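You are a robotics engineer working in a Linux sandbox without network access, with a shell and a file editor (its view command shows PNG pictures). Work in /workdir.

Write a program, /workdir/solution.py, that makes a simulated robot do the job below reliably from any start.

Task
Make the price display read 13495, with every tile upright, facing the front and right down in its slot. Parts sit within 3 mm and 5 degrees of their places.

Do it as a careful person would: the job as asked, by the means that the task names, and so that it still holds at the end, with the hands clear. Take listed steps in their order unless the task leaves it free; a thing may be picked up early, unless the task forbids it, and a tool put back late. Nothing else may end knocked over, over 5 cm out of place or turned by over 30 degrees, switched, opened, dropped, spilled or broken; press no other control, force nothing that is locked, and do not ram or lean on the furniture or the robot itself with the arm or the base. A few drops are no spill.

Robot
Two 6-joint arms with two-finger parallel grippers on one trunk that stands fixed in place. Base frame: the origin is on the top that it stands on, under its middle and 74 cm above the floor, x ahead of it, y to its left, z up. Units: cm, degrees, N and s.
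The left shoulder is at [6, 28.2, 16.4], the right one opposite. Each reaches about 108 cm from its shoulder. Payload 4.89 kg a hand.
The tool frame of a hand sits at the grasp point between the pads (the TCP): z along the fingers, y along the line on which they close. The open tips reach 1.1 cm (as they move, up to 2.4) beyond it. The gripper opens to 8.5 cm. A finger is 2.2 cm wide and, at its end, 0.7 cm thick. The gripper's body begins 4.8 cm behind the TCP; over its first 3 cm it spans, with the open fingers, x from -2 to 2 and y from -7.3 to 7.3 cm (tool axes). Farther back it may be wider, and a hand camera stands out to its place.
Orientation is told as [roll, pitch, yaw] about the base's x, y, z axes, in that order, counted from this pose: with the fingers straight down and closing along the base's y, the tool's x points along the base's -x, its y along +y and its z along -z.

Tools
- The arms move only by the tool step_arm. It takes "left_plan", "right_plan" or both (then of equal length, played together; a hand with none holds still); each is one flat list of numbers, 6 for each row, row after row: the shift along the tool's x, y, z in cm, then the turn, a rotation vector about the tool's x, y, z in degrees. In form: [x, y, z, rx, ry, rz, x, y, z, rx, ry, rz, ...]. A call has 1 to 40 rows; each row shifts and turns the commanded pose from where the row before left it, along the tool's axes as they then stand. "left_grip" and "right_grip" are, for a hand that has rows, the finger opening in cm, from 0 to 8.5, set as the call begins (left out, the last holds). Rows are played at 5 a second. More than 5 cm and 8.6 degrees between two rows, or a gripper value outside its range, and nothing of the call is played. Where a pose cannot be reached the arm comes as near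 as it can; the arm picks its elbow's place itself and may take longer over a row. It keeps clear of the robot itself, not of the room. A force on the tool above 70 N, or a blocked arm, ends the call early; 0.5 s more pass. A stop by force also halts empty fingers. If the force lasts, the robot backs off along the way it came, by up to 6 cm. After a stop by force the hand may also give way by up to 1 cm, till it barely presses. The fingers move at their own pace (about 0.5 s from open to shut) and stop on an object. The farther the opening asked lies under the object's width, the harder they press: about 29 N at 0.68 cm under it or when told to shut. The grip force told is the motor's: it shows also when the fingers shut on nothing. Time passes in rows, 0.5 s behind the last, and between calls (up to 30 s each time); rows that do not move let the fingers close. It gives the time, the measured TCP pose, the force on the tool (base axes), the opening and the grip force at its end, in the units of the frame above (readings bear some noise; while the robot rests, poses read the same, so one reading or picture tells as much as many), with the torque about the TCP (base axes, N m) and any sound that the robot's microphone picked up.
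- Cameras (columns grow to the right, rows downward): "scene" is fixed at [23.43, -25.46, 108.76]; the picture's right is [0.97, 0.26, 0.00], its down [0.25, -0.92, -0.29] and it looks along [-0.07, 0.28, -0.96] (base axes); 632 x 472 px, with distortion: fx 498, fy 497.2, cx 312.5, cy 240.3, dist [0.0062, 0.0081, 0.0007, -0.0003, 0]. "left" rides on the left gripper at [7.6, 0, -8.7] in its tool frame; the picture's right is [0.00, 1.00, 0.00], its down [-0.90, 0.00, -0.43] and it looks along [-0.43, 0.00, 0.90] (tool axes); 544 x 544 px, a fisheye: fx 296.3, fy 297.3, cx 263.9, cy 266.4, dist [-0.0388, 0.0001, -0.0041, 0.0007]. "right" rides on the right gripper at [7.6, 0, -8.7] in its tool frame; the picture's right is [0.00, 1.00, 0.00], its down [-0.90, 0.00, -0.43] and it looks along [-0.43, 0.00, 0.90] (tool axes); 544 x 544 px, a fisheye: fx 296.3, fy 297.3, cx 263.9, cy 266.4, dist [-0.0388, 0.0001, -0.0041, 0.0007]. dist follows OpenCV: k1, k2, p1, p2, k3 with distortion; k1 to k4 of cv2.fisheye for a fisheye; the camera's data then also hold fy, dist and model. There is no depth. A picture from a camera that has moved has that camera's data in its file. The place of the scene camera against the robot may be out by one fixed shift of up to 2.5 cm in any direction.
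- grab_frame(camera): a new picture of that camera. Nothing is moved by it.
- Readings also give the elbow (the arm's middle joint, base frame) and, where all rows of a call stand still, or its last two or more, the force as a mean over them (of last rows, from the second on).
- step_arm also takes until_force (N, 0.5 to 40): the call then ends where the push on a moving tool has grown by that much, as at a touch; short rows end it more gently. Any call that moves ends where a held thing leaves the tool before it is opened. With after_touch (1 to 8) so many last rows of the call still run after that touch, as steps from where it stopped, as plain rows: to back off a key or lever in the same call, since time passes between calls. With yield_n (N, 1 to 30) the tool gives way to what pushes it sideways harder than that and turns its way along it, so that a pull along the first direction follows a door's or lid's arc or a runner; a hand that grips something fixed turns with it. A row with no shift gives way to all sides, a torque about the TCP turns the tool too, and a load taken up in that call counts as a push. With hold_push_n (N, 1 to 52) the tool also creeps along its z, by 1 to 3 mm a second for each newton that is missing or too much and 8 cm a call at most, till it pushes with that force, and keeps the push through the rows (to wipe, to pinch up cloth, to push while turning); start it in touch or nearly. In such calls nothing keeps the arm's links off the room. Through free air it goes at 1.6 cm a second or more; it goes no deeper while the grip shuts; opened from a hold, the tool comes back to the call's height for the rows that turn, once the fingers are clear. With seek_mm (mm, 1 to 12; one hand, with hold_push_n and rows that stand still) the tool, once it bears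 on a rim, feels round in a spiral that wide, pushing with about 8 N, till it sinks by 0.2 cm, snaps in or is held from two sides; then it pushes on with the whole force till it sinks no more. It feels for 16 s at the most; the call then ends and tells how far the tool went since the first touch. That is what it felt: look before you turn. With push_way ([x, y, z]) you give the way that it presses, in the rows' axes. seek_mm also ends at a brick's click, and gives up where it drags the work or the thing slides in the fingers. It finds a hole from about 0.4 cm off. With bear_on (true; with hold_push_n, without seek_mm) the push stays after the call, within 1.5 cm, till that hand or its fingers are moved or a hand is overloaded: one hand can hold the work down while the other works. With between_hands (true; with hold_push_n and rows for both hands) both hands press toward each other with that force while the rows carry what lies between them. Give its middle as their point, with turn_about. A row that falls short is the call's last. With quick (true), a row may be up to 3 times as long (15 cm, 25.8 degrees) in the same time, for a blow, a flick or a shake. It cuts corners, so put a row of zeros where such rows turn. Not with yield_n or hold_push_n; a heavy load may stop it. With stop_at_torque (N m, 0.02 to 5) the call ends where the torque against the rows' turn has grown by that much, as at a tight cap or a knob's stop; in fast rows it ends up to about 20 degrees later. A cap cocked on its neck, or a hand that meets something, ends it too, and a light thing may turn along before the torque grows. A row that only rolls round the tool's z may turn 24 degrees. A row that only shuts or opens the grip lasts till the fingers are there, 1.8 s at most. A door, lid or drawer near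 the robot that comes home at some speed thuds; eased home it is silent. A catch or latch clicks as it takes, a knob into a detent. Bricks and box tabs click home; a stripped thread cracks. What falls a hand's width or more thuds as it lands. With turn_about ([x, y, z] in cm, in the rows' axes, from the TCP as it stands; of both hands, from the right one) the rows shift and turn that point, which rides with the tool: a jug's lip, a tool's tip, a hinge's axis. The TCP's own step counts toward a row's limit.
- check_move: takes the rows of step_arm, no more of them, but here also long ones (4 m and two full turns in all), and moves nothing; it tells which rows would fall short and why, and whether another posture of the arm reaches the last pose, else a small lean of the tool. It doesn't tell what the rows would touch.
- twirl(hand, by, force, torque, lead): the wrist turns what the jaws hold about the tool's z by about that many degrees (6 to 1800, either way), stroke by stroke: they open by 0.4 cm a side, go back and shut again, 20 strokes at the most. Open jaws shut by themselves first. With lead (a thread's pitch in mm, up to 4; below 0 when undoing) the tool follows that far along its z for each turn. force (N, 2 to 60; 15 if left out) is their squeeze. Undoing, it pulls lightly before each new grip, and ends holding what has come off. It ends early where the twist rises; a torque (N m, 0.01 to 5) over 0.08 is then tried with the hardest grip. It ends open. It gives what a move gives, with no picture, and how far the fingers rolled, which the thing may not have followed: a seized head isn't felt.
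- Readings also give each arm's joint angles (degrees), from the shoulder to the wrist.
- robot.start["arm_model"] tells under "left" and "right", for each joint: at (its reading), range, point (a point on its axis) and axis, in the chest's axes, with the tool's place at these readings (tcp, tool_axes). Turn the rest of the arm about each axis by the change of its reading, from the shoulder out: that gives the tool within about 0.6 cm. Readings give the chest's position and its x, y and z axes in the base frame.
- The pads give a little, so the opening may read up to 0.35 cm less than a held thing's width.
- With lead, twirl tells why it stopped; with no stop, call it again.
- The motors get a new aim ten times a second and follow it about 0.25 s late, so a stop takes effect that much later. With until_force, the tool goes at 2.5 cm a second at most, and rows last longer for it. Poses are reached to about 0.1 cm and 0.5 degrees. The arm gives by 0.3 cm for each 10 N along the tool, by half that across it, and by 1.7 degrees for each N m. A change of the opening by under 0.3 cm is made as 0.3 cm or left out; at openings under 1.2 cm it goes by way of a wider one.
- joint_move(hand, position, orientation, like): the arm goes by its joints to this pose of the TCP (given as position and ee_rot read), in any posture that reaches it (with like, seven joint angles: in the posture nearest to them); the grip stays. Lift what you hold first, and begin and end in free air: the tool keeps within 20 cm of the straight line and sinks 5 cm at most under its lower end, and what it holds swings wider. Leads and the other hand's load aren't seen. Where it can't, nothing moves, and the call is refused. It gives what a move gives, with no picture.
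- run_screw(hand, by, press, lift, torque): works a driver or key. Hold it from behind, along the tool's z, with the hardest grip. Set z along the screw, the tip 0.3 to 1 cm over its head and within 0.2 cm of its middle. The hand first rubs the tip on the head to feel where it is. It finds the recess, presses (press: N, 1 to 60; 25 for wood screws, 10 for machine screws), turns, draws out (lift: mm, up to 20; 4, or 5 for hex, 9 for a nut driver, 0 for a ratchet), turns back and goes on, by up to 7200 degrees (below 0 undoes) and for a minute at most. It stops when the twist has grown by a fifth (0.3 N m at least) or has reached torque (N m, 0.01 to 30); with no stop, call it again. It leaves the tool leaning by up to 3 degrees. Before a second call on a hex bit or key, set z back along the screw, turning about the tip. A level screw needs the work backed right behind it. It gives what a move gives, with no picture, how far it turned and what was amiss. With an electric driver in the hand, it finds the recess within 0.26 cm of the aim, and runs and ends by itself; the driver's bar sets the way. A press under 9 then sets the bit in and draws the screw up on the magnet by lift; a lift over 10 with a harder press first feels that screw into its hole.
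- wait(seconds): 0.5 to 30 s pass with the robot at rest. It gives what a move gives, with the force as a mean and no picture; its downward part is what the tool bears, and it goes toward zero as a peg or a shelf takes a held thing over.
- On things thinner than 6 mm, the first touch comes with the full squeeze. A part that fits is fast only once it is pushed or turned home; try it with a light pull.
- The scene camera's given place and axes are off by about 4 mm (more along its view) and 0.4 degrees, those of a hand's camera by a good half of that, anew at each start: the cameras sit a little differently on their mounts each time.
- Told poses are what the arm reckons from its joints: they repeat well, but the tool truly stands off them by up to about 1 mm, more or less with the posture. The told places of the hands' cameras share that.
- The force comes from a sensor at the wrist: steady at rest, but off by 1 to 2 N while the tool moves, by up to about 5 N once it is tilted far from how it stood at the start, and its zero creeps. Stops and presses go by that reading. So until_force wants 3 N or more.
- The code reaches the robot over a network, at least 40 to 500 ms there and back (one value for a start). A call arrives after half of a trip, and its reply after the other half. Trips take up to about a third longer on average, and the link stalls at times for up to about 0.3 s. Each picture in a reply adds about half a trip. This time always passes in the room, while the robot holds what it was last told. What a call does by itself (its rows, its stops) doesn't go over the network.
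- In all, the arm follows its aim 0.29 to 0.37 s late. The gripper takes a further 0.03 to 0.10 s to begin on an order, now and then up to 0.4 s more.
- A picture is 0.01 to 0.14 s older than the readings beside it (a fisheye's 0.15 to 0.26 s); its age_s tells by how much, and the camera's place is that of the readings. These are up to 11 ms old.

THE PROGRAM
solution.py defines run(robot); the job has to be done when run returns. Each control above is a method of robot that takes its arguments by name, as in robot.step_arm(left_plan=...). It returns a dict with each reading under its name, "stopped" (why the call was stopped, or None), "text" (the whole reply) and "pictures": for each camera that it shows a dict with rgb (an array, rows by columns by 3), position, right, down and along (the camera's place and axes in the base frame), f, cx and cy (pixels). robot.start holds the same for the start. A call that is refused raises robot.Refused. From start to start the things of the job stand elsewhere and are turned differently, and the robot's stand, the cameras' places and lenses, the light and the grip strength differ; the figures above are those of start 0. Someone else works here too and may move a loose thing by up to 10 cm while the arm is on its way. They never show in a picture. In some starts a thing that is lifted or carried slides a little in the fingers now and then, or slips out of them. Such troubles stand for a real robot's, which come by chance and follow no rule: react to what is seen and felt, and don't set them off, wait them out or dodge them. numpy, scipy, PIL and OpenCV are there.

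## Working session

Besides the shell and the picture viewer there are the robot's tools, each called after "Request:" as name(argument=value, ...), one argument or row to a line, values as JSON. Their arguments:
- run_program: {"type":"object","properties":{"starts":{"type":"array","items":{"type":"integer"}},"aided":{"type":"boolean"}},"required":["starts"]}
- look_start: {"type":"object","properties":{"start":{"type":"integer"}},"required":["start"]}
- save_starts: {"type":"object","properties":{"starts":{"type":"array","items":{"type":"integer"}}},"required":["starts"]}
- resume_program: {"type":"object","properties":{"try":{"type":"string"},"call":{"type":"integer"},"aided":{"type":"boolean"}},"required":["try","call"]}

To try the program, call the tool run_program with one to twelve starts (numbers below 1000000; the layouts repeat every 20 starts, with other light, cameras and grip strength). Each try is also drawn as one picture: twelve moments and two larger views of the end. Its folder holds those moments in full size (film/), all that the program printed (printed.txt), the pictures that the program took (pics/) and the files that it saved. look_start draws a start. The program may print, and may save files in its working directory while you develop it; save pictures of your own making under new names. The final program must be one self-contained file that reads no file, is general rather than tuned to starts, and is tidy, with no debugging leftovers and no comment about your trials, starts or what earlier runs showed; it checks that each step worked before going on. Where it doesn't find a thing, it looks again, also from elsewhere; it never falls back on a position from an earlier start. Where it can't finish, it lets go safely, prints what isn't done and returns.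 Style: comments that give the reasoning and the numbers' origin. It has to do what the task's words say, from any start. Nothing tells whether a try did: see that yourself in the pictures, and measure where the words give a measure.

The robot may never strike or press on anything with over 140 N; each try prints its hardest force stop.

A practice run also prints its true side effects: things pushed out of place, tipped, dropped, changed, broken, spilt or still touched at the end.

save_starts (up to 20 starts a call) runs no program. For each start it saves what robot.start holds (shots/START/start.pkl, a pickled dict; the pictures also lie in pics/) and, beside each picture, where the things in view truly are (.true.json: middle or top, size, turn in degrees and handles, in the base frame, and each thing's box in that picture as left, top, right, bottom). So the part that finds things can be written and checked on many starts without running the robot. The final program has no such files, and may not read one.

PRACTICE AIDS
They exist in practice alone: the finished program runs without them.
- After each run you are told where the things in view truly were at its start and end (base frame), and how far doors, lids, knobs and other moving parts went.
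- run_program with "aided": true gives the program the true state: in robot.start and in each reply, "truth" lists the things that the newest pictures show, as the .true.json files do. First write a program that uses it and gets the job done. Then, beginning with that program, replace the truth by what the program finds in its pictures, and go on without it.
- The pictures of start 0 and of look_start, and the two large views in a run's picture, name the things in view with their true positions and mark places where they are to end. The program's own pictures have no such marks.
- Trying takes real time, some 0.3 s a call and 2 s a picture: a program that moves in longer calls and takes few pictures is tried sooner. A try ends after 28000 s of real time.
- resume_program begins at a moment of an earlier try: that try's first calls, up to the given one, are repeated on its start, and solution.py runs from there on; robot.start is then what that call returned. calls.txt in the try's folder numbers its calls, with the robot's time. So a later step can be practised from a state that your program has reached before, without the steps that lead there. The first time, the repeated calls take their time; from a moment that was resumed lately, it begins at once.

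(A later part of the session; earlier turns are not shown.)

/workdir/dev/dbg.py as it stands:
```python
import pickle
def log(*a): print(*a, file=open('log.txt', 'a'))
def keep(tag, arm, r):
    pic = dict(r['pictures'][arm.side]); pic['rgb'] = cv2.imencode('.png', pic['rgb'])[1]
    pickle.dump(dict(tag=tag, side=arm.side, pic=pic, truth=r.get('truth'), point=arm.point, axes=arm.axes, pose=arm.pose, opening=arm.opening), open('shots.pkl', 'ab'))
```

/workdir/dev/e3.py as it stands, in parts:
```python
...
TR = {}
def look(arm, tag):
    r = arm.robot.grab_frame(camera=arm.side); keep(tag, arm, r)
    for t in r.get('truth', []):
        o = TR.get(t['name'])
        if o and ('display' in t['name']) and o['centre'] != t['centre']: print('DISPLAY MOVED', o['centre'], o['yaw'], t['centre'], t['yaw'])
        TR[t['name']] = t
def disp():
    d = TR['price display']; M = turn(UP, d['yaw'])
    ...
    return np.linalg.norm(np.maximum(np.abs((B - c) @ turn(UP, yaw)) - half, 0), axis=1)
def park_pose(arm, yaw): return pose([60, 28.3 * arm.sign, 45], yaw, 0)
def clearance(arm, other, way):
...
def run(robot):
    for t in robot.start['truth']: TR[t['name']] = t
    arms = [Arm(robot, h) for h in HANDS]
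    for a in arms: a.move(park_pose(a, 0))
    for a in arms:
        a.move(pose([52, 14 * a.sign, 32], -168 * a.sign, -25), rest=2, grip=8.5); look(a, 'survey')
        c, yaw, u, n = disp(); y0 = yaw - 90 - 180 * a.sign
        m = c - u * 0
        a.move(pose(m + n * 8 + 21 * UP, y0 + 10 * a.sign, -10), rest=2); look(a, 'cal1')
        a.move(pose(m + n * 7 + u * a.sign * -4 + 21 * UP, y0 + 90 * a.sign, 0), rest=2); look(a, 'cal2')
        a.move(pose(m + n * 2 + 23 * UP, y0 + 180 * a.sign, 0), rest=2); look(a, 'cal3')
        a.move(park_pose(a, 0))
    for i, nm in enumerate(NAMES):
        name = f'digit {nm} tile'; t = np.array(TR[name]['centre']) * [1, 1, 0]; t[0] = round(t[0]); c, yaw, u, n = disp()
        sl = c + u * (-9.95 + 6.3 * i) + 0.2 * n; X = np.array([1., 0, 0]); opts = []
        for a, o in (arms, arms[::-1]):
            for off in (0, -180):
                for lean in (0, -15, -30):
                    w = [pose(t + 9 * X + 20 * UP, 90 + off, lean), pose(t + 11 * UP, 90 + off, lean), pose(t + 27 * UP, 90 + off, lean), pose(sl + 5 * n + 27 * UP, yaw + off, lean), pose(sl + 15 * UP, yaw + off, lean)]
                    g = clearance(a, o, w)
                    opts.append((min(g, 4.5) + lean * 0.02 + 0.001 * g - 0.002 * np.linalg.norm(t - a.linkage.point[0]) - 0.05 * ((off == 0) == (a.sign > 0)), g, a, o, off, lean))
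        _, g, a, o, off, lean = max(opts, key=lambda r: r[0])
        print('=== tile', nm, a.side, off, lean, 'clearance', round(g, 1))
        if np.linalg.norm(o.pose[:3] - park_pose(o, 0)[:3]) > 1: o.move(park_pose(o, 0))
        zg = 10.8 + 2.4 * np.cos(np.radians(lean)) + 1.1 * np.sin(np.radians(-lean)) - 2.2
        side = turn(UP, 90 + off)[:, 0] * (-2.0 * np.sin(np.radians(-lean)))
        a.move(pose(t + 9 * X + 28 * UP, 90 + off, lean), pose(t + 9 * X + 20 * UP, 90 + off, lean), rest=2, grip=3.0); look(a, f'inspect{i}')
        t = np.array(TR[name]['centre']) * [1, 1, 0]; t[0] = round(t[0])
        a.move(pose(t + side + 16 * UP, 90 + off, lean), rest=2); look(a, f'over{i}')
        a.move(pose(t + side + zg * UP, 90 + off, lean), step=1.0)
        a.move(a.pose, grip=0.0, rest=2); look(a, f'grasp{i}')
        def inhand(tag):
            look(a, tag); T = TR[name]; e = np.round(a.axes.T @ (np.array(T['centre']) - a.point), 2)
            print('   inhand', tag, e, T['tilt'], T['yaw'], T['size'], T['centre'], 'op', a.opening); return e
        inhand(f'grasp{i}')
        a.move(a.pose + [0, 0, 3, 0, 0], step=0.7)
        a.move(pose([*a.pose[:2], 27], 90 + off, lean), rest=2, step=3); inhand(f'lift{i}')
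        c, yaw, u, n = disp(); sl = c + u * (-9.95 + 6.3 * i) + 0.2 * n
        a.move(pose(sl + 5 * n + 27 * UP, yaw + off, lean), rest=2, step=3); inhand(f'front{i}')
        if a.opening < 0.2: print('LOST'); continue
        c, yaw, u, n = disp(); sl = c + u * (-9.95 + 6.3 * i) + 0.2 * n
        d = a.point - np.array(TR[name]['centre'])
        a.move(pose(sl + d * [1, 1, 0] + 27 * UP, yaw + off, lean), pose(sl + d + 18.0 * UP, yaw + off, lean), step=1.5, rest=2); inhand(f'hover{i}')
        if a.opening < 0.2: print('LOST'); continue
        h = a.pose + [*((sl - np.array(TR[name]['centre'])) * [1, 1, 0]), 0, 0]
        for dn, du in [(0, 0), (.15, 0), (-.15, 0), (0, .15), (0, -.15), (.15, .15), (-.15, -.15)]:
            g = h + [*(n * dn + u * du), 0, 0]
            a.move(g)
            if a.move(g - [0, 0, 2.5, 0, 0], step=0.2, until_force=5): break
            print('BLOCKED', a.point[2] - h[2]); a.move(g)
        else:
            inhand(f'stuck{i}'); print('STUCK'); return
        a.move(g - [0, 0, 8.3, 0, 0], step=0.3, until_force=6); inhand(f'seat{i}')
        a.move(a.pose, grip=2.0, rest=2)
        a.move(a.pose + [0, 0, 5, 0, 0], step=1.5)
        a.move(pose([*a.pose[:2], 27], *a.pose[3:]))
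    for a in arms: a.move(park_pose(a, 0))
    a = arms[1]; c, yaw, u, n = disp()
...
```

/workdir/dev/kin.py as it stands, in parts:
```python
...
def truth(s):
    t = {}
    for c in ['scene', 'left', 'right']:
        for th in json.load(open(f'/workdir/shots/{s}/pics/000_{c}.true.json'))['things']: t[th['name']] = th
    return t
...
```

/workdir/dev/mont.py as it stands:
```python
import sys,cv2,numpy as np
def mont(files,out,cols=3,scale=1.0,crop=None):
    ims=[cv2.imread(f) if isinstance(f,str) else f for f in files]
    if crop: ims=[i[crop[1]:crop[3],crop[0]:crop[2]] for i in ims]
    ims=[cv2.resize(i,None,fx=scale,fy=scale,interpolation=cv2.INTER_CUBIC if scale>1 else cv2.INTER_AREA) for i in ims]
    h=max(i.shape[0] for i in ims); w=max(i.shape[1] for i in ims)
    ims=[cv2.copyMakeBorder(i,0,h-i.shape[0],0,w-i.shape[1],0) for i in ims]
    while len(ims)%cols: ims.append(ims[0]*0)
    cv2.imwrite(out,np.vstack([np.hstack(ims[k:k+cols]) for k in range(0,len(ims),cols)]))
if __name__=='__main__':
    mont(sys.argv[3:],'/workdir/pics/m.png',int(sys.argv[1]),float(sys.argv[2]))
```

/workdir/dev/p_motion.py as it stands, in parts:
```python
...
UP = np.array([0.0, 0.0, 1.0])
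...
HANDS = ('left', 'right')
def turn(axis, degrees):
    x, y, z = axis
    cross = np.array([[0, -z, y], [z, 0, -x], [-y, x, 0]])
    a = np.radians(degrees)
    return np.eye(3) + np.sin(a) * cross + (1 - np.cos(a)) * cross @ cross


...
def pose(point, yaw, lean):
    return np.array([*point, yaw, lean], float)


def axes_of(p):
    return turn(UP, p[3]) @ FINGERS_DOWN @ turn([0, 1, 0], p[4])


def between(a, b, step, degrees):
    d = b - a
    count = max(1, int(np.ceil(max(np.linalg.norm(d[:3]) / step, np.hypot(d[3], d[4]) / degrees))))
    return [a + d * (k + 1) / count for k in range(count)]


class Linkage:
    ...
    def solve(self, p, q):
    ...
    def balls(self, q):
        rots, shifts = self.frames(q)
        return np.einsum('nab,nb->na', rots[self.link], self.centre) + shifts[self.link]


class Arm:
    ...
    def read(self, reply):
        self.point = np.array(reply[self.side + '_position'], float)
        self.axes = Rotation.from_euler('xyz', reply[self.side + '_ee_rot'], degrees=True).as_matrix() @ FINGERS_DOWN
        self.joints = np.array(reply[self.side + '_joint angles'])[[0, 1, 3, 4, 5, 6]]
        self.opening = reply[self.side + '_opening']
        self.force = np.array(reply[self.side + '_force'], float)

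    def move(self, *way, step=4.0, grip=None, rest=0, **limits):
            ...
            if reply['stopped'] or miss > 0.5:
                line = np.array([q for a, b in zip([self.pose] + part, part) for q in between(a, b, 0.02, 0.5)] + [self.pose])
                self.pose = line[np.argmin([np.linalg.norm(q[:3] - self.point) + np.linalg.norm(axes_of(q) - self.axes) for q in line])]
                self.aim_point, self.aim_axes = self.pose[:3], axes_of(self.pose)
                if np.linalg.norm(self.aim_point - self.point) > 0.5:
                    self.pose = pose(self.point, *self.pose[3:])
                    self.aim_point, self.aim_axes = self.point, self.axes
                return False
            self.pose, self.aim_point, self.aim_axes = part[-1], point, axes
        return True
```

```bash
cd /workdir/dev; cat > plan_test.py <<'E'
exec(open('p_motion.py').read())
import pickle,sys
from kin import truth
def log(*a): pass
class Rb: pass
def box_gap(B, c, yaw, half):
    return np.linalg.norm(np.maximum(np.abs((B - c) @ turn(UP, yaw)) - half, 0), axis=1)
def gaps(arm, other, idle, way, c, yaw):
    k = arm.linkage; q, last, worst = k.solve(pose([50,28*arm.sign,40],0,0),k.at), pose([50,28*arm.sign,40],0,0), np.ones(4) * 99
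    for g in way:
        for p in between(last, g, 8, 40):
            q = k.solve(p, q)
            if q is None: return -np.ones(4)*99
            B = k.balls(q); a, b = k.link >= 4, k.link <= 1; m=k.link<5
            worst = np.minimum(worst, [(box_gap(B[m], c + 7.5 * UP, yaw, [19.2, .8, 7.5]) - k.radius[m]).min(),(np.linalg.norm(B[a][:, None] - B[b], axis=2) - k.radius[a][:, None] - k.radius[b]).min(),
                (np.linalg.norm(B[:, None] - idle, axis=2) - k.radius[:, None] - other.linkage.radius).min(),
                (np.linalg.norm(B[:, :2] - [-3, 0], axis=1) - k.radius - 2.5).min()])
        last = g
    return worst
need=np.array([2.5,4.5,5.5,3])
for st in [4,0,3,9,10,11,13]:
    rb=Rb(); rb.start=pickle.load(open(f'/workdir/shots/{st}/start.pkl','rb')); T=truth(st)
    arms=[Arm(rb,h) for h in HANDS]
    d=T['price display']; c=np.array(d['centre'])*[1,1,0]; yaw=d['yaw']; M=turn(UP,yaw); u,n=M[:,0],-M[:,1]; X=np.array([1.,0,0])
    if st==4:
        idle=arms[0].linkage.balls(arms[0].linkage.solve(pose([60,28.3,45],0,0),arms[0].linkage.at))
        print('stop gap',gaps(arms[1],arms[0],idle,[pose([22,16,27],95,0),pose([19.16,15.8,27],95,0)],c,yaw))
    print('start',st)
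    for i,nm in enumerate(['one','three','four','nine','five']):
        t=np.array(T[f'digit {nm} tile']['centre'])*[1,1,0]; sl=c+u*(-9.95+6.3*i); res=[]
        for a,o in (arms,arms[::-1]):
            idle=o.linkage.balls(o.linkage.solve(pose([47,28.3*o.sign,58],0,0),o.linkage.at))
            for off in (0,-180):
                for lean in (0,-15,-30):
                    s=turn(UP,90+off)[:,0]*(-2.0*np.sin(np.radians(-lean)))
                    w=[pose(t+s+8*X+20*UP,90+off,lean),pose(t+s+11*UP,90+off,lean),pose(t+s+26.5*UP,90+off,lean),pose(sl+s+5*n+26.5*UP,yaw+off,lean),pose(sl+s+26.5*UP,yaw+off,lean),pose(sl+s+15*UP,yaw+off,lean)]
                    g=gaps(a,o,idle,w,c,yaw)-need; res.append((g.min(),a.side[0],off,lean,np.round(g,1)))
        res.sort(key=lambda r:-r[0])
        if res[0][0]<2.5: print('  ',nm,*[f'{r[1]}{r[2]}/{r[3]}:{r[4]}' for r in res[:3]])
E
python3 plan_test.py
```

```text
stop gap [18.25921154 27.41733341  3.00753667 10.64110934]
start 4
   three r0/-30:[ 5.3 12.9  2.7  1.4] l0/-30:[-2.9  3.9 11.   5.7] l0/-15:[-6.4  4.7 13.7  6.9]
   four r0/-30:[ 5.3 10.5  2.   5.3] l0/-30:[ 1.5 16.   8.   6.9] l0/-15:[ 1.3 13.1 10.7  9.9]
   nine l0/-30:[1.4 9.8 3.  2.2] l0/-15:[1.3 6.7 3.  4.5] l0/0:[1.2 2.1 5.5 7.1]
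   five l0/-30:[-0.4  3.5 27.1 13.2] l0/-15:[-2.3  0.2 30.7 12.8] l0/0:[-6.1 -5.6 29.6  7.5]
start 0
   five l0/-30:[-1.  11.5 18.1  7.1] l0/-15:[-1.5  9.  21.4 10.9] l0/0:[-2.5  4.8 24.4 12.6]
start 3
   five l0/-30:[ 0.5 11.5 18.2  7.9] l0/-15:[ 0.   9.2 21.3 10.9] r0/-30:[ 5.3 18.1 -0.9  4.9]
start 9
   three r0/-30:[5.3 8.4 3.9 0.8] r0/-15:[ 6.7 13.7  2.1 -0.6] l0/-30:[-2.3  2.7  5.4  4.4]
   nine l0/0:[1.2 8.4 5.2 5.1] l-180/0:[1.2 6.6 5.2 5.1] l-180/-15:[1.1 1.9 5.8 7.4]
   five l0/-30:[-1.3  6.5 21.1  9. ] l0/-15:[-1.6  4.7 24.6 13.2] r0/-30:[ 5.3 20.1 -4.3  3.1]
start 10
   three r0/-30:[5.3 9.7 3.9 0.8] r0/-15:[ 6.7 14.7  2.1 -0.6] l0/-30:[-1.   2.7  7.5  6.3]
   nine l0/0:[2.2 8.  5.2 5. ] l-180/0:[2.2 6.4 5.2 5. ] l0/-15:[ 2.  11.9  3.7  2. ]
   five l0/-30:[-0.1  6.5 22.5 10.3] l0/-15:[-0.4  4.7 25.9 14. ] r0/-30:[ 5.3 20.7 -4.1  3.3]
start 11
   nine l-180/0:[6.3 1.9 2.9 7.4] l0/0:[6.3 1.9 2.9 7.4] l0/-30:[5.3 9.1 0.9 3.8]
start 13
   one l-180/-30:[4.3 1.4 1.7 2.8] l-180/-15:[4.4 6.4 1.1 0.9] r-180/-30:[ 0.7 17.   2.1  3. ]
   three r0/-30:[ 0.4  1.2 -0.   4. ] r0/-15:[ 0.4  7.2 -0.   2.7] r0/0:[ 0.4 12.5 -1.1 -0. ]
   nine l-180/-30:[ 5.3  2.3 -0.   4. ] l-180/-15:[ 5.3  8.2 -0.   2.6] l-180/0:[ 5.3 13.4 -1.2 -0.1]
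```

```bash
cd /workdir/dev; cat >> cam.py <<'E'
def load(run):
    out = []
    with open(f'/workdir/runs/{run}/shots.pkl', 'rb') as f:
        while True:
            try: s = pickle.load(f)
            except EOFError: break
            s['pic']['rgb'] = cv2.imdecode(s['pic']['rgb'], 1); s['T'] = {t['name']: t for t in s['truth'] or []}; out.append(s)
    return out
def label(s):
    im = np.ascontiguousarray(s['pic']['rgb'][..., ::-1]); cv2.putText(im, s['side'][0] + ' ' + s['tag'], (3, 15), 0, 0.5, (0, 255, 255)); return im
E
python3 - <<'E'
from cam import *; from mont import mont
S=load('005_start4')
sel=[S[i] for i in (0,1,2,3)]+[s for s in S if s['tag'] in('inspect0','front0','hover0','inspect1','over1','front1','hover1','seat1')]
mont([label(s) for s in sel],'../pics/m.png',4,0.85)
E
```

```text
(no output)
```

View /workdir/pics/m.png

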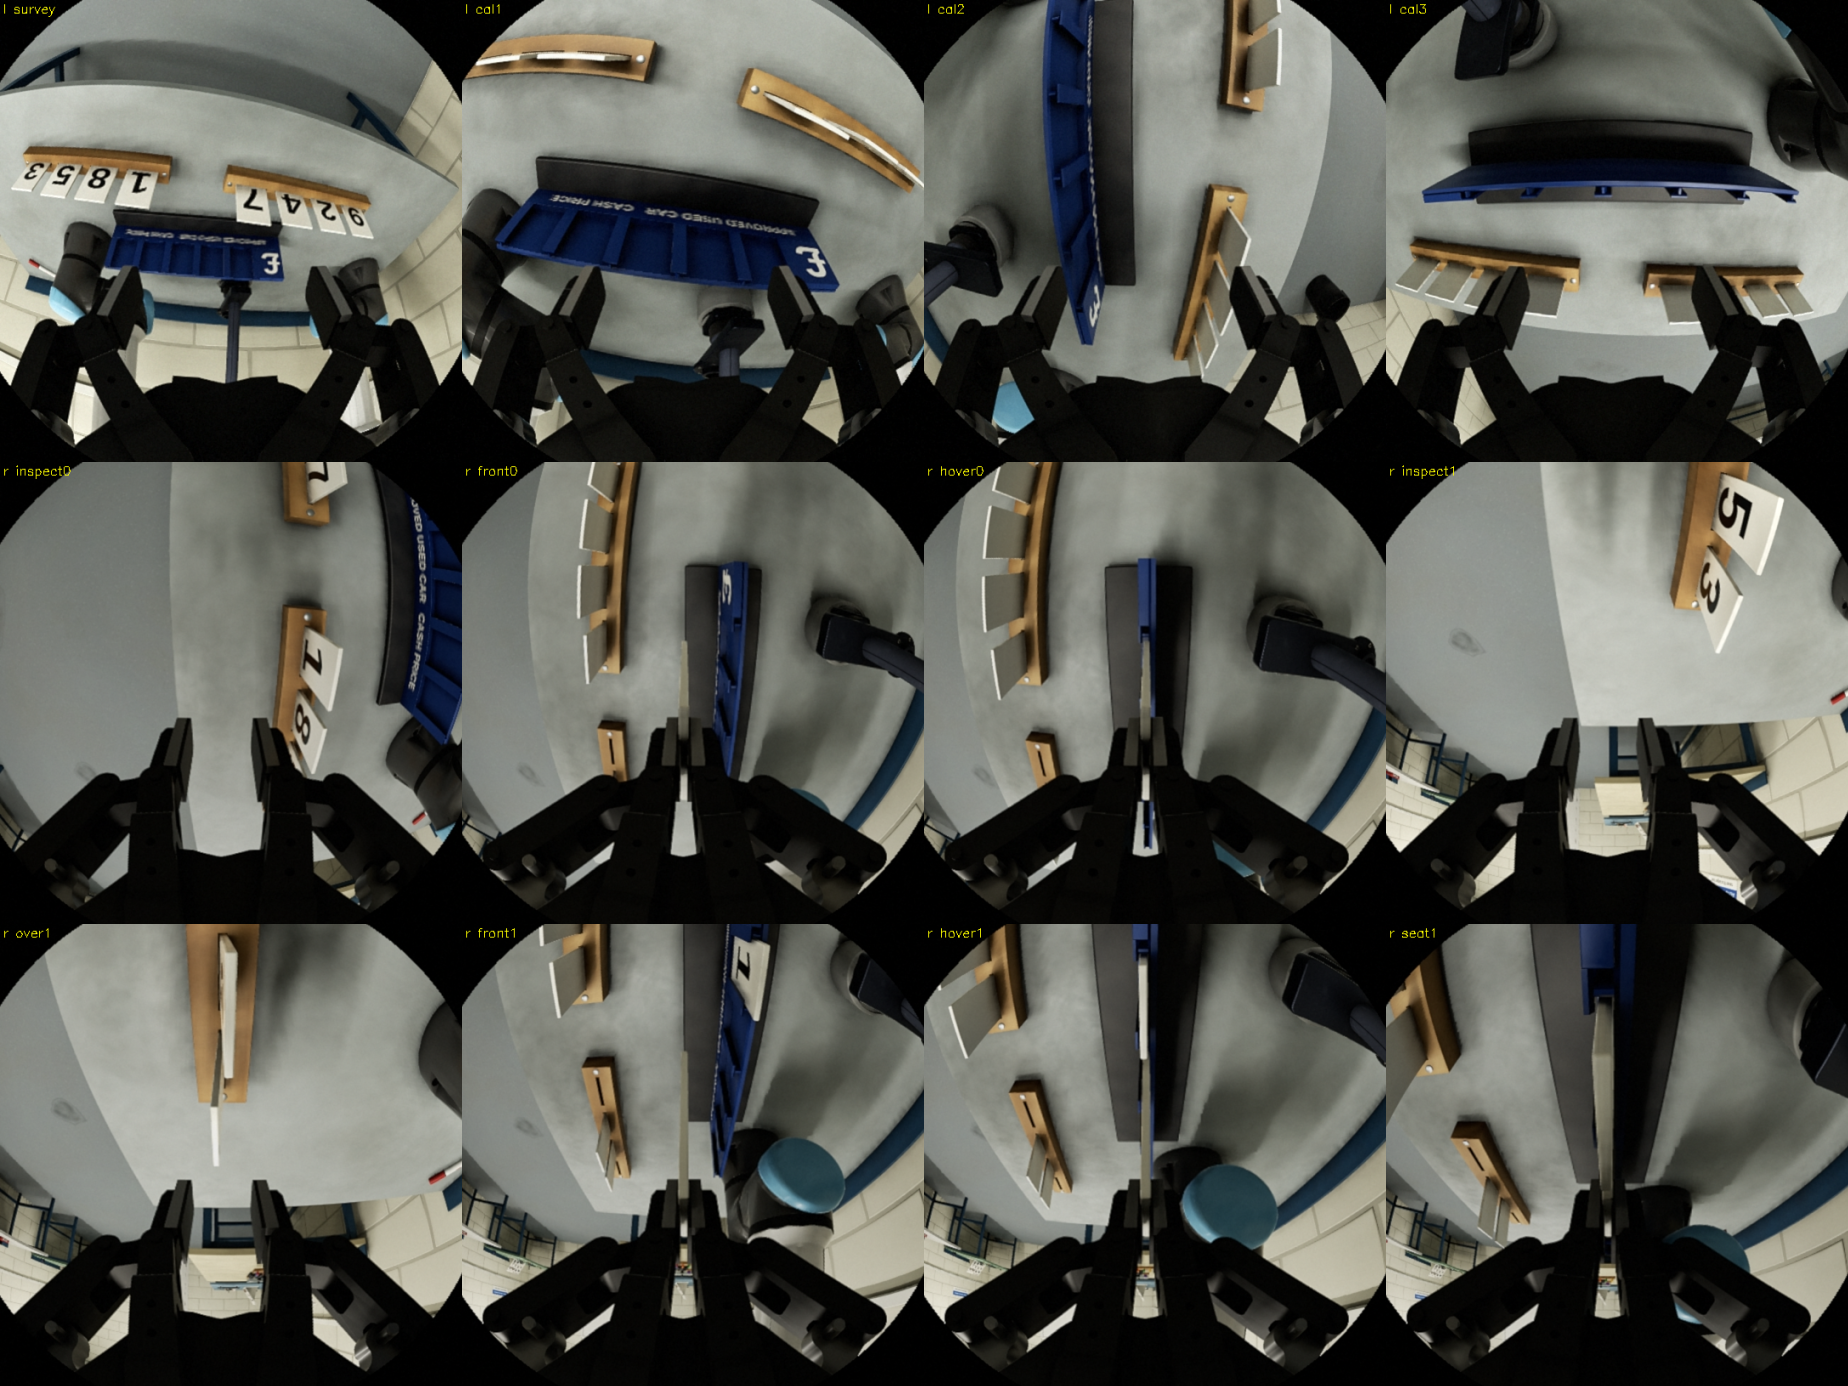

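```bash
cd /workdir/dev; python3 - <<'E'
s=open('p_motion.py').read()
s=s.replace("""            self.pose, self.aim_point, self.aim_axes = part[-1], point, axes
""","""            self.pose, self.aim_point, self.aim_axes = part[-1], point, axes
            if not limits and self.point[2] > 19:
                error = Rotation.from_matrix(axes.T @ self.axes).as_rotvec()
                self.aim_point, self.aim_axes = (point + self.point) / 2, axes @ Rotation.from_rotvec(error / 2).as_matrix()
""")
s+='''
    def can_follow(self, way):
        rows, point, axes, last = [], self.aim_point, self.aim_axes, self.pose
        for goal in way:
            for p in between(last, goal, 100, 60):
                new = axes_of(p)
                rows += [*(axes.T @ (p[:3] - point)), *np.degrees(Rotation.from_matrix(axes.T @ new).as_rotvec())]
                point, axes = p[:3], new
            last = goal
        r = self.robot.check_move(**{self.side + '_plan': [float(v) for v in rows]})
        log('check', r['text'])
        return 'fall short' not in r['text']
'''
open('p_motion.py','w').write(s)
s=open('e3.py').read()
s=s.replace("pose([60, 28.3 * arm.sign, 45], yaw, 0)","pose([47, 24.5 * arm.sign, 56], yaw, 0)")
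s=s.replace("- k.radius[m]).min(),","- k.radius[m]).min() + 1.5,").replace("- k.radius[b]).min(),","- k.radius[b]).min() - 1,").replace("- other.linkage.radius).min(),","- other.linkage.radius).min() - 1.5,")
s=s.replace("pose(sl + 5 * n + 27 * UP, yaw + off, lean), pose(sl + 15","pose(sl + 3 * n + 27 * UP, yaw + off, lean), pose(sl + 27 * UP, yaw + off, lean), pose(sl + 15")
s=s.replace("pose(sl + 5 * n + 27 * UP, yaw + off, lean), rest=2","pose(sl + 3 * n + 27 * UP, yaw + off, lean), rest=2")
s=s.replace("g, a, o, off, lean))","g, a, o, off, lean, w))")
s=s.replace("""        _, g, a, o, off, lean = max(opts, key=lambda r: r[0])
""","""        for _, g, a, o, off, lean, w in sorted(opts, key=lambda r: -r[0]):
            if np.linalg.norm(o.pose[:3] - park_pose(o, 0)[:3]) > 1: o.move(park_pose(o, 0))
            if a.can_follow(w): break
""")
s=s.replace("    for a in arms: a.move(park_pose(a, 0))\n    for a in arms:\n        a.move(pose([52","    for a in sorted(arms, key=lambda a: a.point[1] * a.sign): a.move(park_pose(a, 0))\n    for a in arms:\n        a.move(pose([52")
s=s.replace("print('===","log('===").replace("print('   inhand","log('   inhand").replace("print('BLOCKED'","log('BLOCKED'")
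s=s.replace("""            if a.move(g - [0, 0, 2.5""","""            if a.move(g - [0, 0, 2.5""")
s=s.replace("        a.move(pose(m + n * 2 + 23 * UP, y0 + 180 * a.sign, 0), rest=2); look(a, 'cal3')\n","        a.move(pose(m + n * 8 + 23 * UP, y0 + 180 * a.sign, 0), rest=2); look(a, 'cal3')\n")
s=s.replace("        inhand(f'grasp{i}')\n","").replace("; look(a, f'grasp{i}')","; e0 = a.axes.T @ (np.array(TR[name]['centre']) - a.point)")
s=s.replace("; return e","\n            if np.hypot(*(e - e0)[[0, 2]]) > 0.3 or T['tilt'] > 1: print('SLIP', tag, np.round(e - e0, 2), T['tilt'], T['centre'], a.opening)")
s=s.replace("a.move(pose(t + side + zg * UP, 90 + off, lean), step=1.0)","t2 = np.array(TR[name]['centre']) * [1, 1, 0]\n        if np.linalg.norm(t2 - t) > 0.6: print('TILE MOVED', t, TR[name])\n        a.move(pose(t + side + zg * UP, 90 + off, lean), step=1.0)")
s=s.replace("        TR[t['name']] = t\ndef disp","        if o and np.linalg.norm(np.subtract(o['centre'], t['centre'])) > 0.5 and tag[:4] not in ('lift', 'fron', 'hove', 'seat', 'stuc') and 'tile' in t['name']: print('MOVED', tag, o, t)\n        TR[t['name']] = t\ndef disp")
open('e3.py','w').write(s)
E
cat p_motion.py dbg.py e3.py > ../solution.py
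```

```text
(no output)
```

Request:
run_program(
  starts=[0,1,2,3,4,5,6,7,8,9],
  aided=true,
)

```text
start 0: the program ran to its end; ended at 201 s after 122 calls; force stops 0; side effects: none; picture: runs/007_start0/film.png
truly, at the start (base frame, cm): price display middle [15.5, 3.9, 6.2], turned 98.0 degrees; digit one tile middle [33.8, 14.7, 5.8], turned 90.0 degrees; digit three tile middle [34.2, 37.2, 5.8], turned 90.0 degrees; digit four tile middle [34.2, -12.3, 5.8], turned 90.0 degrees; digit nine tile middle [34.2, -27.3, 5.8], turned 90.0 degrees; digit five tile middle [33.8, 29.7, 5.8], turned 90.0 degrees; digit eight tile middle [33.8, 22.2, 5.8], turned 90.0 degrees; digit two tile middle [34.2, -19.8, 5.8], turned 90.0 degrees; digit seven tile middle [33.8, -4.7, 5.8], turned 90.0 degrees
truly, at the end (base frame, cm): price display middle [15.5, 3.9, 6.2], turned 98.0 degrees; digit one tile middle [34.3, 14.8, 5.8], turned 90.0 degrees; digit three tile middle [16.2, 0.3, 10.0], turned 98.0 degrees; digit four tile middle [15.4, 6.6, 10.0], turned 98.0 degrees; digit nine tile middle [14.4, 12.8, 10.0], turned 98.0 degrees; digit five tile middle [13.6, 18.9, 10.0], turned 98.0 degrees
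SLIP lift0 [-0.13 -0.45 16.03] 4 [34.3, 14.8, 5.8] 0.0
SLIP front0 [-18.2  -16.96  16.05] 4 [34.3, 14.8, 5.8] 0.0
LOST
SLIP front4 [ 0.06 -0.22  0.48] 0 [16.5, 20.1, 21.1] 0.4
SLIP hover4 [ 0.07 -0.22  0.5 ] 0 [13.6, 19.0, 17.9] 0.4
SLIP seat4 [ 0.07 -0.18  0.49] 0 [13.6, 19.0, 10.0] 0.4

start 1: the program ran to its end; ended at 214 s after 123 calls; force stops 0; side effects: none; picture: runs/007_start1/film.png
truly, at the start (base frame, cm): price display middle [23.6, 7.0, 6.2], turned 91.0 degrees; digit one tile middle [33.8, 19.7, 5.8], turned 90.0 degrees; digit three tile middle [34.2, 42.2, 5.8], turned 90.0 degrees; digit four tile middle [34.2, -7.3, 5.8], turned 90.0 degrees; digit nine tile middle [34.2, -22.3, 5.8], turned 90.0 degrees; digit five tile middle [33.8, 34.7, 5.8], turned 90.0 degrees; digit two tile middle [34.2, -14.8, 5.8], turned 90.0 degrees; digit seven tile middle [33.8, 0.3, 5.8], turned 90.0 degrees; digit eight tile middle [33.8, 27.2, 5.8], turned 90.0 degrees
truly, at the end (base frame, cm): price display middle [23.6, 7.0, 6.2], turned 91.0 degrees; digit one tile middle [24.0, -3.0, 10.0], turned 91.0 degrees; digit three tile middle [34.0, 42.2, 5.8], turned 90.0 degrees; digit four tile middle [23.8, 9.6, 10.0], turned 91.0 degrees; digit nine tile middle [23.7, 16.0, 10.0], turned 91.0 degrees; digit five tile middle [23.5, 22.3, 10.0], turned 91.0 degrees
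SLIP seat0 [-0.09  0.22  0.46] 1 [24.0, -3.1, 10.0] 0.41
SLIP lift1 [ 3.52  0.26 13.33] 0 [34.0, 42.2, 5.8] 0.0
SLIP front1 [-32.73  -7.57  25.27] 0 [34.0, 42.2, 5.8] 0.0
LOST

start 2: the program ran to its end; ended at 258 s after 132 calls; force stops 0; side effects: none; picture: runs/007_start2/film.png
truly, at the start (base frame, cm): price display middle [20.3, 4.8, 6.2], turned 94.0 degrees; digit one tile middle [33.8, 19.7, 5.8], turned 90.0 degrees; digit three tile middle [34.2, 42.2, 5.8], turned 90.0 degrees; digit four tile middle [34.2, -7.3, 5.8], turned 90.0 degrees; digit nine tile middle [34.2, -22.3, 5.8], turned 90.0 degrees; digit five tile middle [33.8, 34.7, 5.8], turned 90.0 degrees; digit seven tile middle [33.8, 0.3, 5.8], turned 90.0 degrees; digit two tile middle [34.2, -14.8, 5.8], turned 90.0 degrees; digit eight tile middle [33.8, 27.2, 5.8], turned 90.0 degrees
truly, at the end (base frame, cm): price display middle [20.3, 4.8, 6.2], turned 94.0 degrees; digit one tile middle [21.2, -5.1, 10.0], turned 94.0 degrees; digit three tile middle [20.7, 1.1, 10.0], turned 94.0 degrees; digit four tile middle [20.4, 7.5, 10.0], turned 94.0 degrees; digit nine tile middle [19.9, 13.7, 10.0], turned 94.0 degrees; digit five tile middle [19.6, 20.0, 10.0], turned 94.0 degrees

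start 3: the program ran to its end; ended at 223 s after 132 calls; force stops 0; side effects: none; picture: runs/007_start3/film.png
truly, at the start (base frame, cm): price display middle [18.3, 3.1, 6.2], turned 103.0 degrees; digit one tile middle [33.8, 14.7, 5.8], turned 90.0 degrees; digit three tile middle [34.2, 37.2, 5.8], turned 90.0 degrees; digit four tile middle [34.2, -12.3, 5.8], turned 90.0 degrees; digit nine tile middle [34.2, -27.3, 5.8], turned 90.0 degrees; digit five tile middle [33.8, 29.7, 5.8], turned 90.0 degrees; digit seven tile middle [33.8, -4.7, 5.8], turned 90.0 degrees; digit two tile middle [34.2, -19.8, 5.8], turned 90.0 degrees; digit eight tile middle [33.8, 22.2, 5.8], turned 90.0 degrees
truly, at the end (base frame, cm): price display middle [18.3, 3.1, 6.2], turned 103.0 degrees; digit one tile middle [20.8, -6.6, 10.0], turned 103.0 degrees; digit three tile middle [19.4, -0.4, 10.0], turned 103.0 degrees; digit four tile middle [18.0, 5.8, 10.0], turned 103.0 degrees; digit nine tile middle [16.5, 11.8, 10.0], turned 103.0 degrees; digit five tile middle [15.1, 18.0, 10.0], turned 103.0 degrees

start 4: the program ran to its end; ended at 207 s after 121 calls; force stops 0; side effects: ws tile is still touched; pressed on ws duct north with the arm or base; picture: runs/007_start4/film.png
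truly, at the start (base frame, cm): price display middle [16.9, 13.1, 6.2], turned 95.0 degrees; digit one tile middle [33.8, 24.7, 5.8], turned 90.0 degrees; digit three tile middle [34.2, 47.2, 5.8], turned 90.0 degrees; digit four tile middle [34.2, -2.3, 5.8], turned 90.0 degrees; digit nine tile middle [34.2, -17.3, 5.8], turned 90.0 degrees; digit five tile middle [33.8, 39.7, 5.8], turned 90.0 degrees; digit seven tile middle [33.8, 5.3, 5.8], turned 90.0 degrees; digit two tile middle [34.2, -9.8, 5.8], turned 90.0 degrees; digit eight tile middle [33.8, 32.2, 5.8], turned 90.0 degrees
truly, at the end (base frame, cm): price display middle [16.9, 13.1, 6.2], turned 95.0 degrees; digit one tile middle [18.0, 3.1, 10.0], turned 95.0 degrees; digit three tile middle [17.4, 9.5, 10.0], turned 95.0 degrees; digit four tile middle [16.9, 15.7, 10.0], turned 95.0 degrees; digit nine tile middle [19.5, 22.0, 21.9], turned 96.0 degrees; digit five tile middle [33.8, 39.7, 5.8], turned 90.0 degrees; digit eight tile middle [33.8, 32.2, 5.8], turned 90.0 degrees; digit seven tile middle [33.8, 5.3, 5.8], turned 90.0 degrees; digit two tile middle [34.2, -9.8, 5.8], turned 90.0 degrees
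SLIP stuck3 [-0.   -0.15 -0.01] 3 [19.5, 22.0, 21.9] 0.4
STUCK

start 5: the program ran to its end; ended at 240 s after 132 calls; force stops 0; side effects: none; picture: runs/007_start5/film.png
truly, at the start (base frame, cm): price display middle [24.4, -1.2, 6.2], turned 77.0 degrees; digit one tile middle [38.8, 9.7, 5.8], turned 90.0 degrees; digit three tile middle [39.2, 32.2, 5.8], turned 90.0 degrees; digit four tile middle [39.2, -17.3, 5.8], turned 90.0 degrees; digit nine tile middle [39.2, -32.3, 5.8], turned 90.0 degrees; digit five tile middle [38.8, 24.7, 5.8], turned 90.0 degrees; digit eight tile middle [38.8, 17.2, 5.8], turned 90.0 degrees; digit two tile middle [39.2, -24.8, 5.8], turned 90.0 degrees; digit seven tile middle [38.8, -9.7, 5.8], turned 90.0 degrees
truly, at the end (base frame, cm): price display middle [24.4, -1.2, 6.2], turned 77.0 degrees; digit one tile middle [22.4, -11.1, 10.0], turned 77.0 degrees; digit three tile middle [23.8, -4.9, 10.0], turned 77.0 degrees; digit four tile middle [25.2, 1.3, 10.0], turned 77.0 degrees; digit nine tile middle [26.6, 7.5, 10.0], turned 77.0 degrees; digit five tile middle [28.1, 13.6, 10.0], turned 77.0 degrees

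start 6: the program ran to its end; ended at 235 s after 132 calls; force stops 0; side effects: none; picture: runs/007_start6/film.png
truly, at the start (base frame, cm): price display middle [28.9, 1.5, 6.2], turned 81.0 degrees; digit one tile middle [43.8, 14.8, 5.8], turned 90.0 degrees; digit three tile middle [44.2, 37.3, 5.8], turned 90.0 degrees; digit four tile middle [44.2, -12.2, 5.8], turned 90.0 degrees; digit nine tile middle [44.2, -27.2, 5.8], turned 90.0 degrees; digit five tile middle [43.8, 29.8, 5.8], turned 90.0 degrees; digit two tile middle [44.2, -19.7, 5.8], turned 90.0 degrees; digit seven tile middle [43.8, -4.7, 5.8], turned 90.0 degrees; digit eight tile middle [43.8, 22.3, 5.8], turned 90.0 degrees
truly, at the end (base frame, cm): price display middle [28.9, 1.5, 6.2], turned 81.0 degrees; digit one tile middle [27.6, -8.5, 10.0], turned 81.0 degrees; digit three tile middle [28.6, -2.2, 10.0], turned 81.0 degrees; digit four tile middle [29.5, 4.0, 10.0], turned 81.0 degrees; digit nine tile middle [30.5, 10.3, 10.0], turned 81.0 degrees; digit five tile middle [31.6, 16.5, 10.0], turned 81.0 degrees

start 7: the program ran to its end; ended at 232 s after 132 calls; force stops 0; side effects: none; picture: runs/007_start7/film.png
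truly, at the start (base frame, cm): price display middle [23.8, 1.9, 6.2], turned 76.0 degrees; digit one tile middle [38.8, 9.7, 5.8], turned 90.0 degrees; digit three tile middle [39.2, 32.2, 5.8], turned 90.0 degrees; digit four tile middle [39.2, -17.3, 5.8], turned 90.0 degrees; digit nine tile middle [39.2, -32.3, 5.8], turned 90.0 degrees; digit five tile middle [38.8, 24.7, 5.8], turned 90.0 degrees; digit seven tile middle [38.8, -9.7, 5.8], turned 90.0 degrees; digit two tile middle [39.2, -24.8, 5.8], turned 90.0 degrees; digit eight tile middle [38.8, 17.2, 5.8], turned 90.0 degrees
truly, at the end (base frame, cm): price display middle [23.8, 1.9, 6.2], turned 76.0 degrees; digit one tile middle [21.5, -7.8, 10.0], turned 76.0 degrees; digit three tile middle [23.1, -1.8, 10.0], turned 76.0 degrees; digit four tile middle [24.7, 4.4, 10.0], turned 76.0 degrees; digit nine tile middle [26.2, 10.5, 10.0], turned 76.0 degrees; digit five tile middle [27.8, 16.6, 10.0], turned 76.0 degrees

start 8: the program ran to its end; ended at 248 s after 135 calls; force stops 0; side effects: none; picture: runs/007_start8/film.png
truly, at the start (base frame, cm): price display middle [21.7, 9.0, 6.2], turned 90.0 degrees; digit one tile middle [33.8, 14.7, 5.8], turned 90.0 degrees; digit three tile middle [34.2, 37.2, 5.8], turned 90.0 degrees; digit four tile middle [34.2, -12.3, 5.8], turned 90.0 degrees; digit nine tile middle [34.2, -27.3, 5.8], turned 90.0 degrees; digit five tile middle [33.8, 29.7, 5.8], turned 90.0 degrees; digit seven tile middle [33.8, -4.7, 5.8], turned 90.0 degrees; digit two tile middle [34.2, -19.8, 5.8], turned 90.0 degrees; digit eight tile middle [33.8, 22.2, 5.8], turned 90.0 degrees
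truly, at the end (base frame, cm): price display middle [21.7, 9.0, 6.2], turned 90.0 degrees; digit one tile middle [22.0, -1.0, 10.0], turned 90.0 degrees; digit three tile middle [22.0, 5.2, 10.0], turned 90.0 degrees; digit four tile middle [21.9, 11.7, 10.0], turned 90.0 degrees; digit nine tile middle [21.9, 17.9, 10.0], turned 90.0 degrees; digit five tile middle [22.0, 24.3, 10.0], turned 90.0 degrees
MOVED inspect1 {'name': 'digit one tile', 'centre': [22.0, -1.0, 11.1], 'size': [5.7, 0.4, 10.0], 'yaw': 90.0, 'tilt': 1, 'foot_top_z': [6.0, 16.1]} {'name': 'digit one tile', 'centre': [22.0, -1.0, 10.0], 'size': [5.7, 0.4, 10.0], 'yaw': 90.0, 'tilt': 0, 'foot_top_z': [5.0, 15.0]}

start 9: the program ran to its end; ended at 226 s after 132 calls; force stops 0; side effects: none; picture: runs/007_start9/film.png
truly, at the start (base frame, cm): price display middle [15.3, 7.1, 6.2], turned 94.0 degrees; digit one tile middle [28.8, 19.8, 5.8], turned 90.0 degrees; digit three tile middle [29.2, 42.3, 5.8], turned 90.0 degrees; digit four tile middle [29.2, -7.2, 5.8], turned 90.0 degrees; digit nine tile middle [29.2, -22.2, 5.8], turned 90.0 degrees; digit five tile middle [28.8, 34.8, 5.8], turned 90.0 degrees; digit eight tile middle [28.8, 27.3, 5.8], turned 90.0 degrees; digit seven tile middle [28.8, 0.3, 5.8], turned 90.0 degrees; digit two tile middle [29.2, -14.7, 5.8], turned 90.0 degrees
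truly, at the end (base frame, cm): price display middle [15.3, 7.1, 6.2], turned 94.0 degrees; digit one tile middle [16.3, -2.9, 10.0], turned 94.0 degrees; digit three tile middle [15.8, 3.4, 10.0], turned 94.0 degrees; digit four tile middle [15.3, 9.7, 10.0], turned 94.0 degrees; digit nine tile middle [14.9, 16.0, 10.0], turned 94.0 degrees; digit five tile middle [14.4, 22.3, 10.0], turned 94.0 degrees
SLIP lift0 [-0.17  0.16  1.13] 0 [29.0, 19.6, 20.7] 0.41
SLIP front0 [-0.14  0.17  1.13] 1 [19.2, -2.7, 20.6] 0.41
SLIP hover0 [-0.18  0.13  1.12] 0 [16.2, -2.9, 18.0] 0.41
SLIP seat0 [-0.18  0.21  1.14] 1 [16.3, -2.9, 10.0] 0.41
SLIP front3 [-0.1  -0.16  0.34] 0 [17.9, 16.1, 21.6] 0.41
SLIP hover3 [-0.05 -0.22  0.36] 0 [14.8, 16.1, 18.0] 0.41
SLIP seat3 [-0.07 -0.22  0.36] 0 [14.9, 16.0, 10.0] 0.41
```

```bash
cd /workdir; grep -h '===' runs/007_start*/log.txt | awk '{printf "%s:%s%s/%s(%s) ", $3,substr($4,1,1),$5,$6,$8} $3=="five"{print ""}'; echo; sed -n '/=== tile nine/,$p' runs/007_start4/log.txt | sed -n '1p;9,16p' | cut -c1-330; echo; sed -n '/=== tile one/,/seat0/p' runs/007_start8/log.txt | tail -6 | cut -c1-200;  echo; sed -n '/=== tile one/,/lift0/p' runs/007_start0/log.txt | tail -4 | cut -c1-330; sed -n '/=== tile three/,/lift1/p' runs/007_start1/log.txt | tail -4 | cut -c1-330; grep -c BLOCKED runs/007*/log.txt; python3 dev/mont.py 2 1 runs/007_start4/film/11* shots/2/pics/000_scene.png
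```

```text
one:r0/0(7.1) three:r0/-15(5.0) four:r0/0(5.6) nine:r0/0(5.6) five:l0/-15(3.3) 
one:l-180/0(11.2) three:l0/-15(7.4) four:r0/0(10.8) nine:r0/0(8.5) five:l-180/0(8.1) 
one:l-180/0(9.7) three:l0/-30(6.7) four:r0/0(9.9) nine:r0/0(7.4) five:l0/-15(7.6) 
one:l-180/0(5.9) three:l0/-30(4.9) four:r0/0(7.8) nine:r0/0(7.3) five:l0/-15(4.8) 
one:l-180/0(4.7) three:r0/-30(1.8) four:l-180/0(6.0) nine:l-180/0(5.6) one:l-180/0(11.2) three:l-180/0(11.2) four:r0/0(11.2) nine:r0/0(8.2) five:l-180/0(11.2) 
one:l-180/0(11.2) three:l-180/0(11.2) four:r0/0(11.2) nine:r0/0(11.1) five:l-180/0(11.2) 
one:l-180/0(11.0) three:l-180/0(11.2) four:r0/0(11.2) nine:r0/0(9.3) five:l-180/0(11.2) 
one:l-180/0(11.2) three:l-180/0(5.1) four:r0/0(9.9) nine:r0/0(6.0) five:l-180/0(6.7) 
one:l-180/0(4.5) three:r0/-30(3.4) four:r0/0(5.8) nine:l-180/0(5.3) five:l0/-30(5.1) 

=== tile nine left -180 0 clearance 5.6
move left [ 19.31  22.29  27.   -85.     0.  ] -> [19.74 21.28 26.87] [0.0, -0.4, -85.6] F [ 0.4  0.5 -0.1] op 0.4 t 174.9 stopped in row 17 (left hand): the arm was blocked (upper arm on something outside); the commanded pose is now the measured one   the left upper arm leant on something, up to 65 N hardest press of base, trun
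   inhand front3 [-0.05  0.05  5.27] 1 94.0 [5.7, 0.4, 10.0] [19.8, 21.2, 21.6] op 0.4
move left [ 16.26  22.11  23.27 -85.     0.  ] -> [19.52 21.39 26.64] [-0.6, -0.3, -85.5] F [ 0.3  0.1 -0.3] op 0.4 t 176.2 stopped in row 3 (left hand): the arm was blocked (upper arm on something outside); the commanded pose is now the measured one   the left upper arm leant on something, up to 68 N hardest press of base, trun
   inhand hover3 [-0.06  0.03  5.24] 1 95.0 [5.7, 0.4, 10.0] [19.5, 21.3, 21.4] op 0.4
move left [ 16.32  22.05  27.   -85.12   0.  ] -> [19.23 21.48 26.45] [-1.2, 0.1, -85.4] F [ 0.4  0.  -0.1] op 0.4 t 177.4 stopped in row 1 (left hand): the arm was blocked (upper arm on something outside); the commanded pose is now the measured one   the left upper arm leant on something, up to 72 N hardest press of base, trunk
move left [ 16.32  22.05  24.5  -85.12   0.  ] -> [19.33 21.54 26.17] [-0.9, 0.3, -85.1] F [0.2 0.1 0.3] op 0.4 t 178.6 stopped in row 3 (left hand): the arm was blocked (upper arm on something outside); the commanded pose is now the measured one   the left upper arm leant on something, up to 78 N hardest press of base, trunk or
BLOCKED -0.8299999999999983
move left [ 16.32  22.05  27.   -85.12   0.  ] -> [19.11 21.59 26.08] [-1.3, 0.5, -84.9] F [-0.2  0.4  0.1] op 0.4 t 179.6 stopped in row 1 (left hand): the arm was blocked (upper arm on something outside); the commanded pose is now the measured one   the left upper arm leant on something, up to 62 N hardest press of base, trunk

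move left [ 21.92  -0.95  23.26 -90.     0.  ] -> [21.95 -0.99 23.23] [0.1, 0.0, -90.0] F [-0.1 -0.2  0.5] op 0.4 t 65.7   
   inhand hover0 [-0.01 -0.06  5.23] 0 90.0 [5.7, 0.4, 10.0] [21.9, -1.0, 18.0] op 0.4
move left [ 21.92  -0.9   23.26 -90.     0.  ] -> [21.95 -0.98 23.23] [0.1, 0.0, -90.0] F [-0.2 -0.2  0.3] op 0.4 t 67.1   
move left [ 21.92  -0.9   20.76 -90.     0.  ] -> [21.91 -0.92 20.92] [0.1, -0.4, -89.9] F [ 1.8 -2.6  1.7] op 0.4 t 70.6   
move left [ 21.92  -0.9   14.96 -90.     0.  ] -> [21.94 -0.94 16.29] [0.2, -0.5, -89.8] F [ 0.7 -1.5  0.5] op 0.4 t 74.9 stopped in row 18 (left hand): the force on the tool changed by as much as was
   inhand seat0 [-0.01  0.04  5.19] 1 90.0 [5.7, 0.4, 10.0] [22.0, -1.0, 11.1] op 0.4

move right [34.  14.7 11.  90.   0. ] -> [33.98 14.66 11.02] [-0.1, 0.1, 90.0] F [ 0.3 -0.6  0.8] op 0.4 t 51.4   
move right [34.  14.7 14.  90.   0. ] -> [34.   14.66 14.03] [-0.1, 0.1, 90.0] F [ 0.2 -0.6 -0.7] op 0.4 t 53.1   
move right [34.  14.7 27.  90.   0. ] -> [34.   14.66 27.05] [-0.1, 0.1, 90.0] F [ 0.1 -0.2  0.1] op 0.0 t 54.7 stopped in row 7 (right hand): the held thing left the tool; the commanded pose is now the measured one   heard: thud
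   inhand lift0 [-0.18 -0.26 21.25] 4 90.0 [5.7, 0.4, 10.0] [34.3, 14.8, 5.8] op 0.0
move left [ 34.    41.68  11.2   90.   -15.  ] -> [34.03 41.67 11.23] [0.0, -15.0, 89.9] F [-0.8 -0.7  0.6] op 0.41 t 88.1   
move left [ 34.    41.68  14.2   90.   -15.  ] -> [34.05 41.67 14.17] [0.0, -15.0, 89.9] F [-0.4 -0.4 -0.6] op 0.41 t 89.9   
move left [ 34.    41.68  27.    90.   -15.  ] -> [34.02 41.65 25.01] [-0.2, -14.9, 89.9] F [-0.3 -0.9  0. ] op 0.0 t 91.4 stopped in row 5 (left hand): the held thing left the tool; the commanded pose is now the measured one  
   inhand lift1 [ 4.41  0.09 18.71] 0 90.0 [5.7, 0.4, 10.0] [34.0, 42.2, 5.8] op 0.0
runs/007_start0/log.txt:0
runs/007_start1/log.txt:0
runs/007_start2/log.txt:0
runs/007_start3/log.txt:0
runs/007_start4/log.txt:7
runs/007_start5/log.txt:0
runs/007_start6/log.txt:0
runs/007_start7/log.txt:0
runs/007_start8/log.txt:1
runs/007_start9/log.txt:0
```

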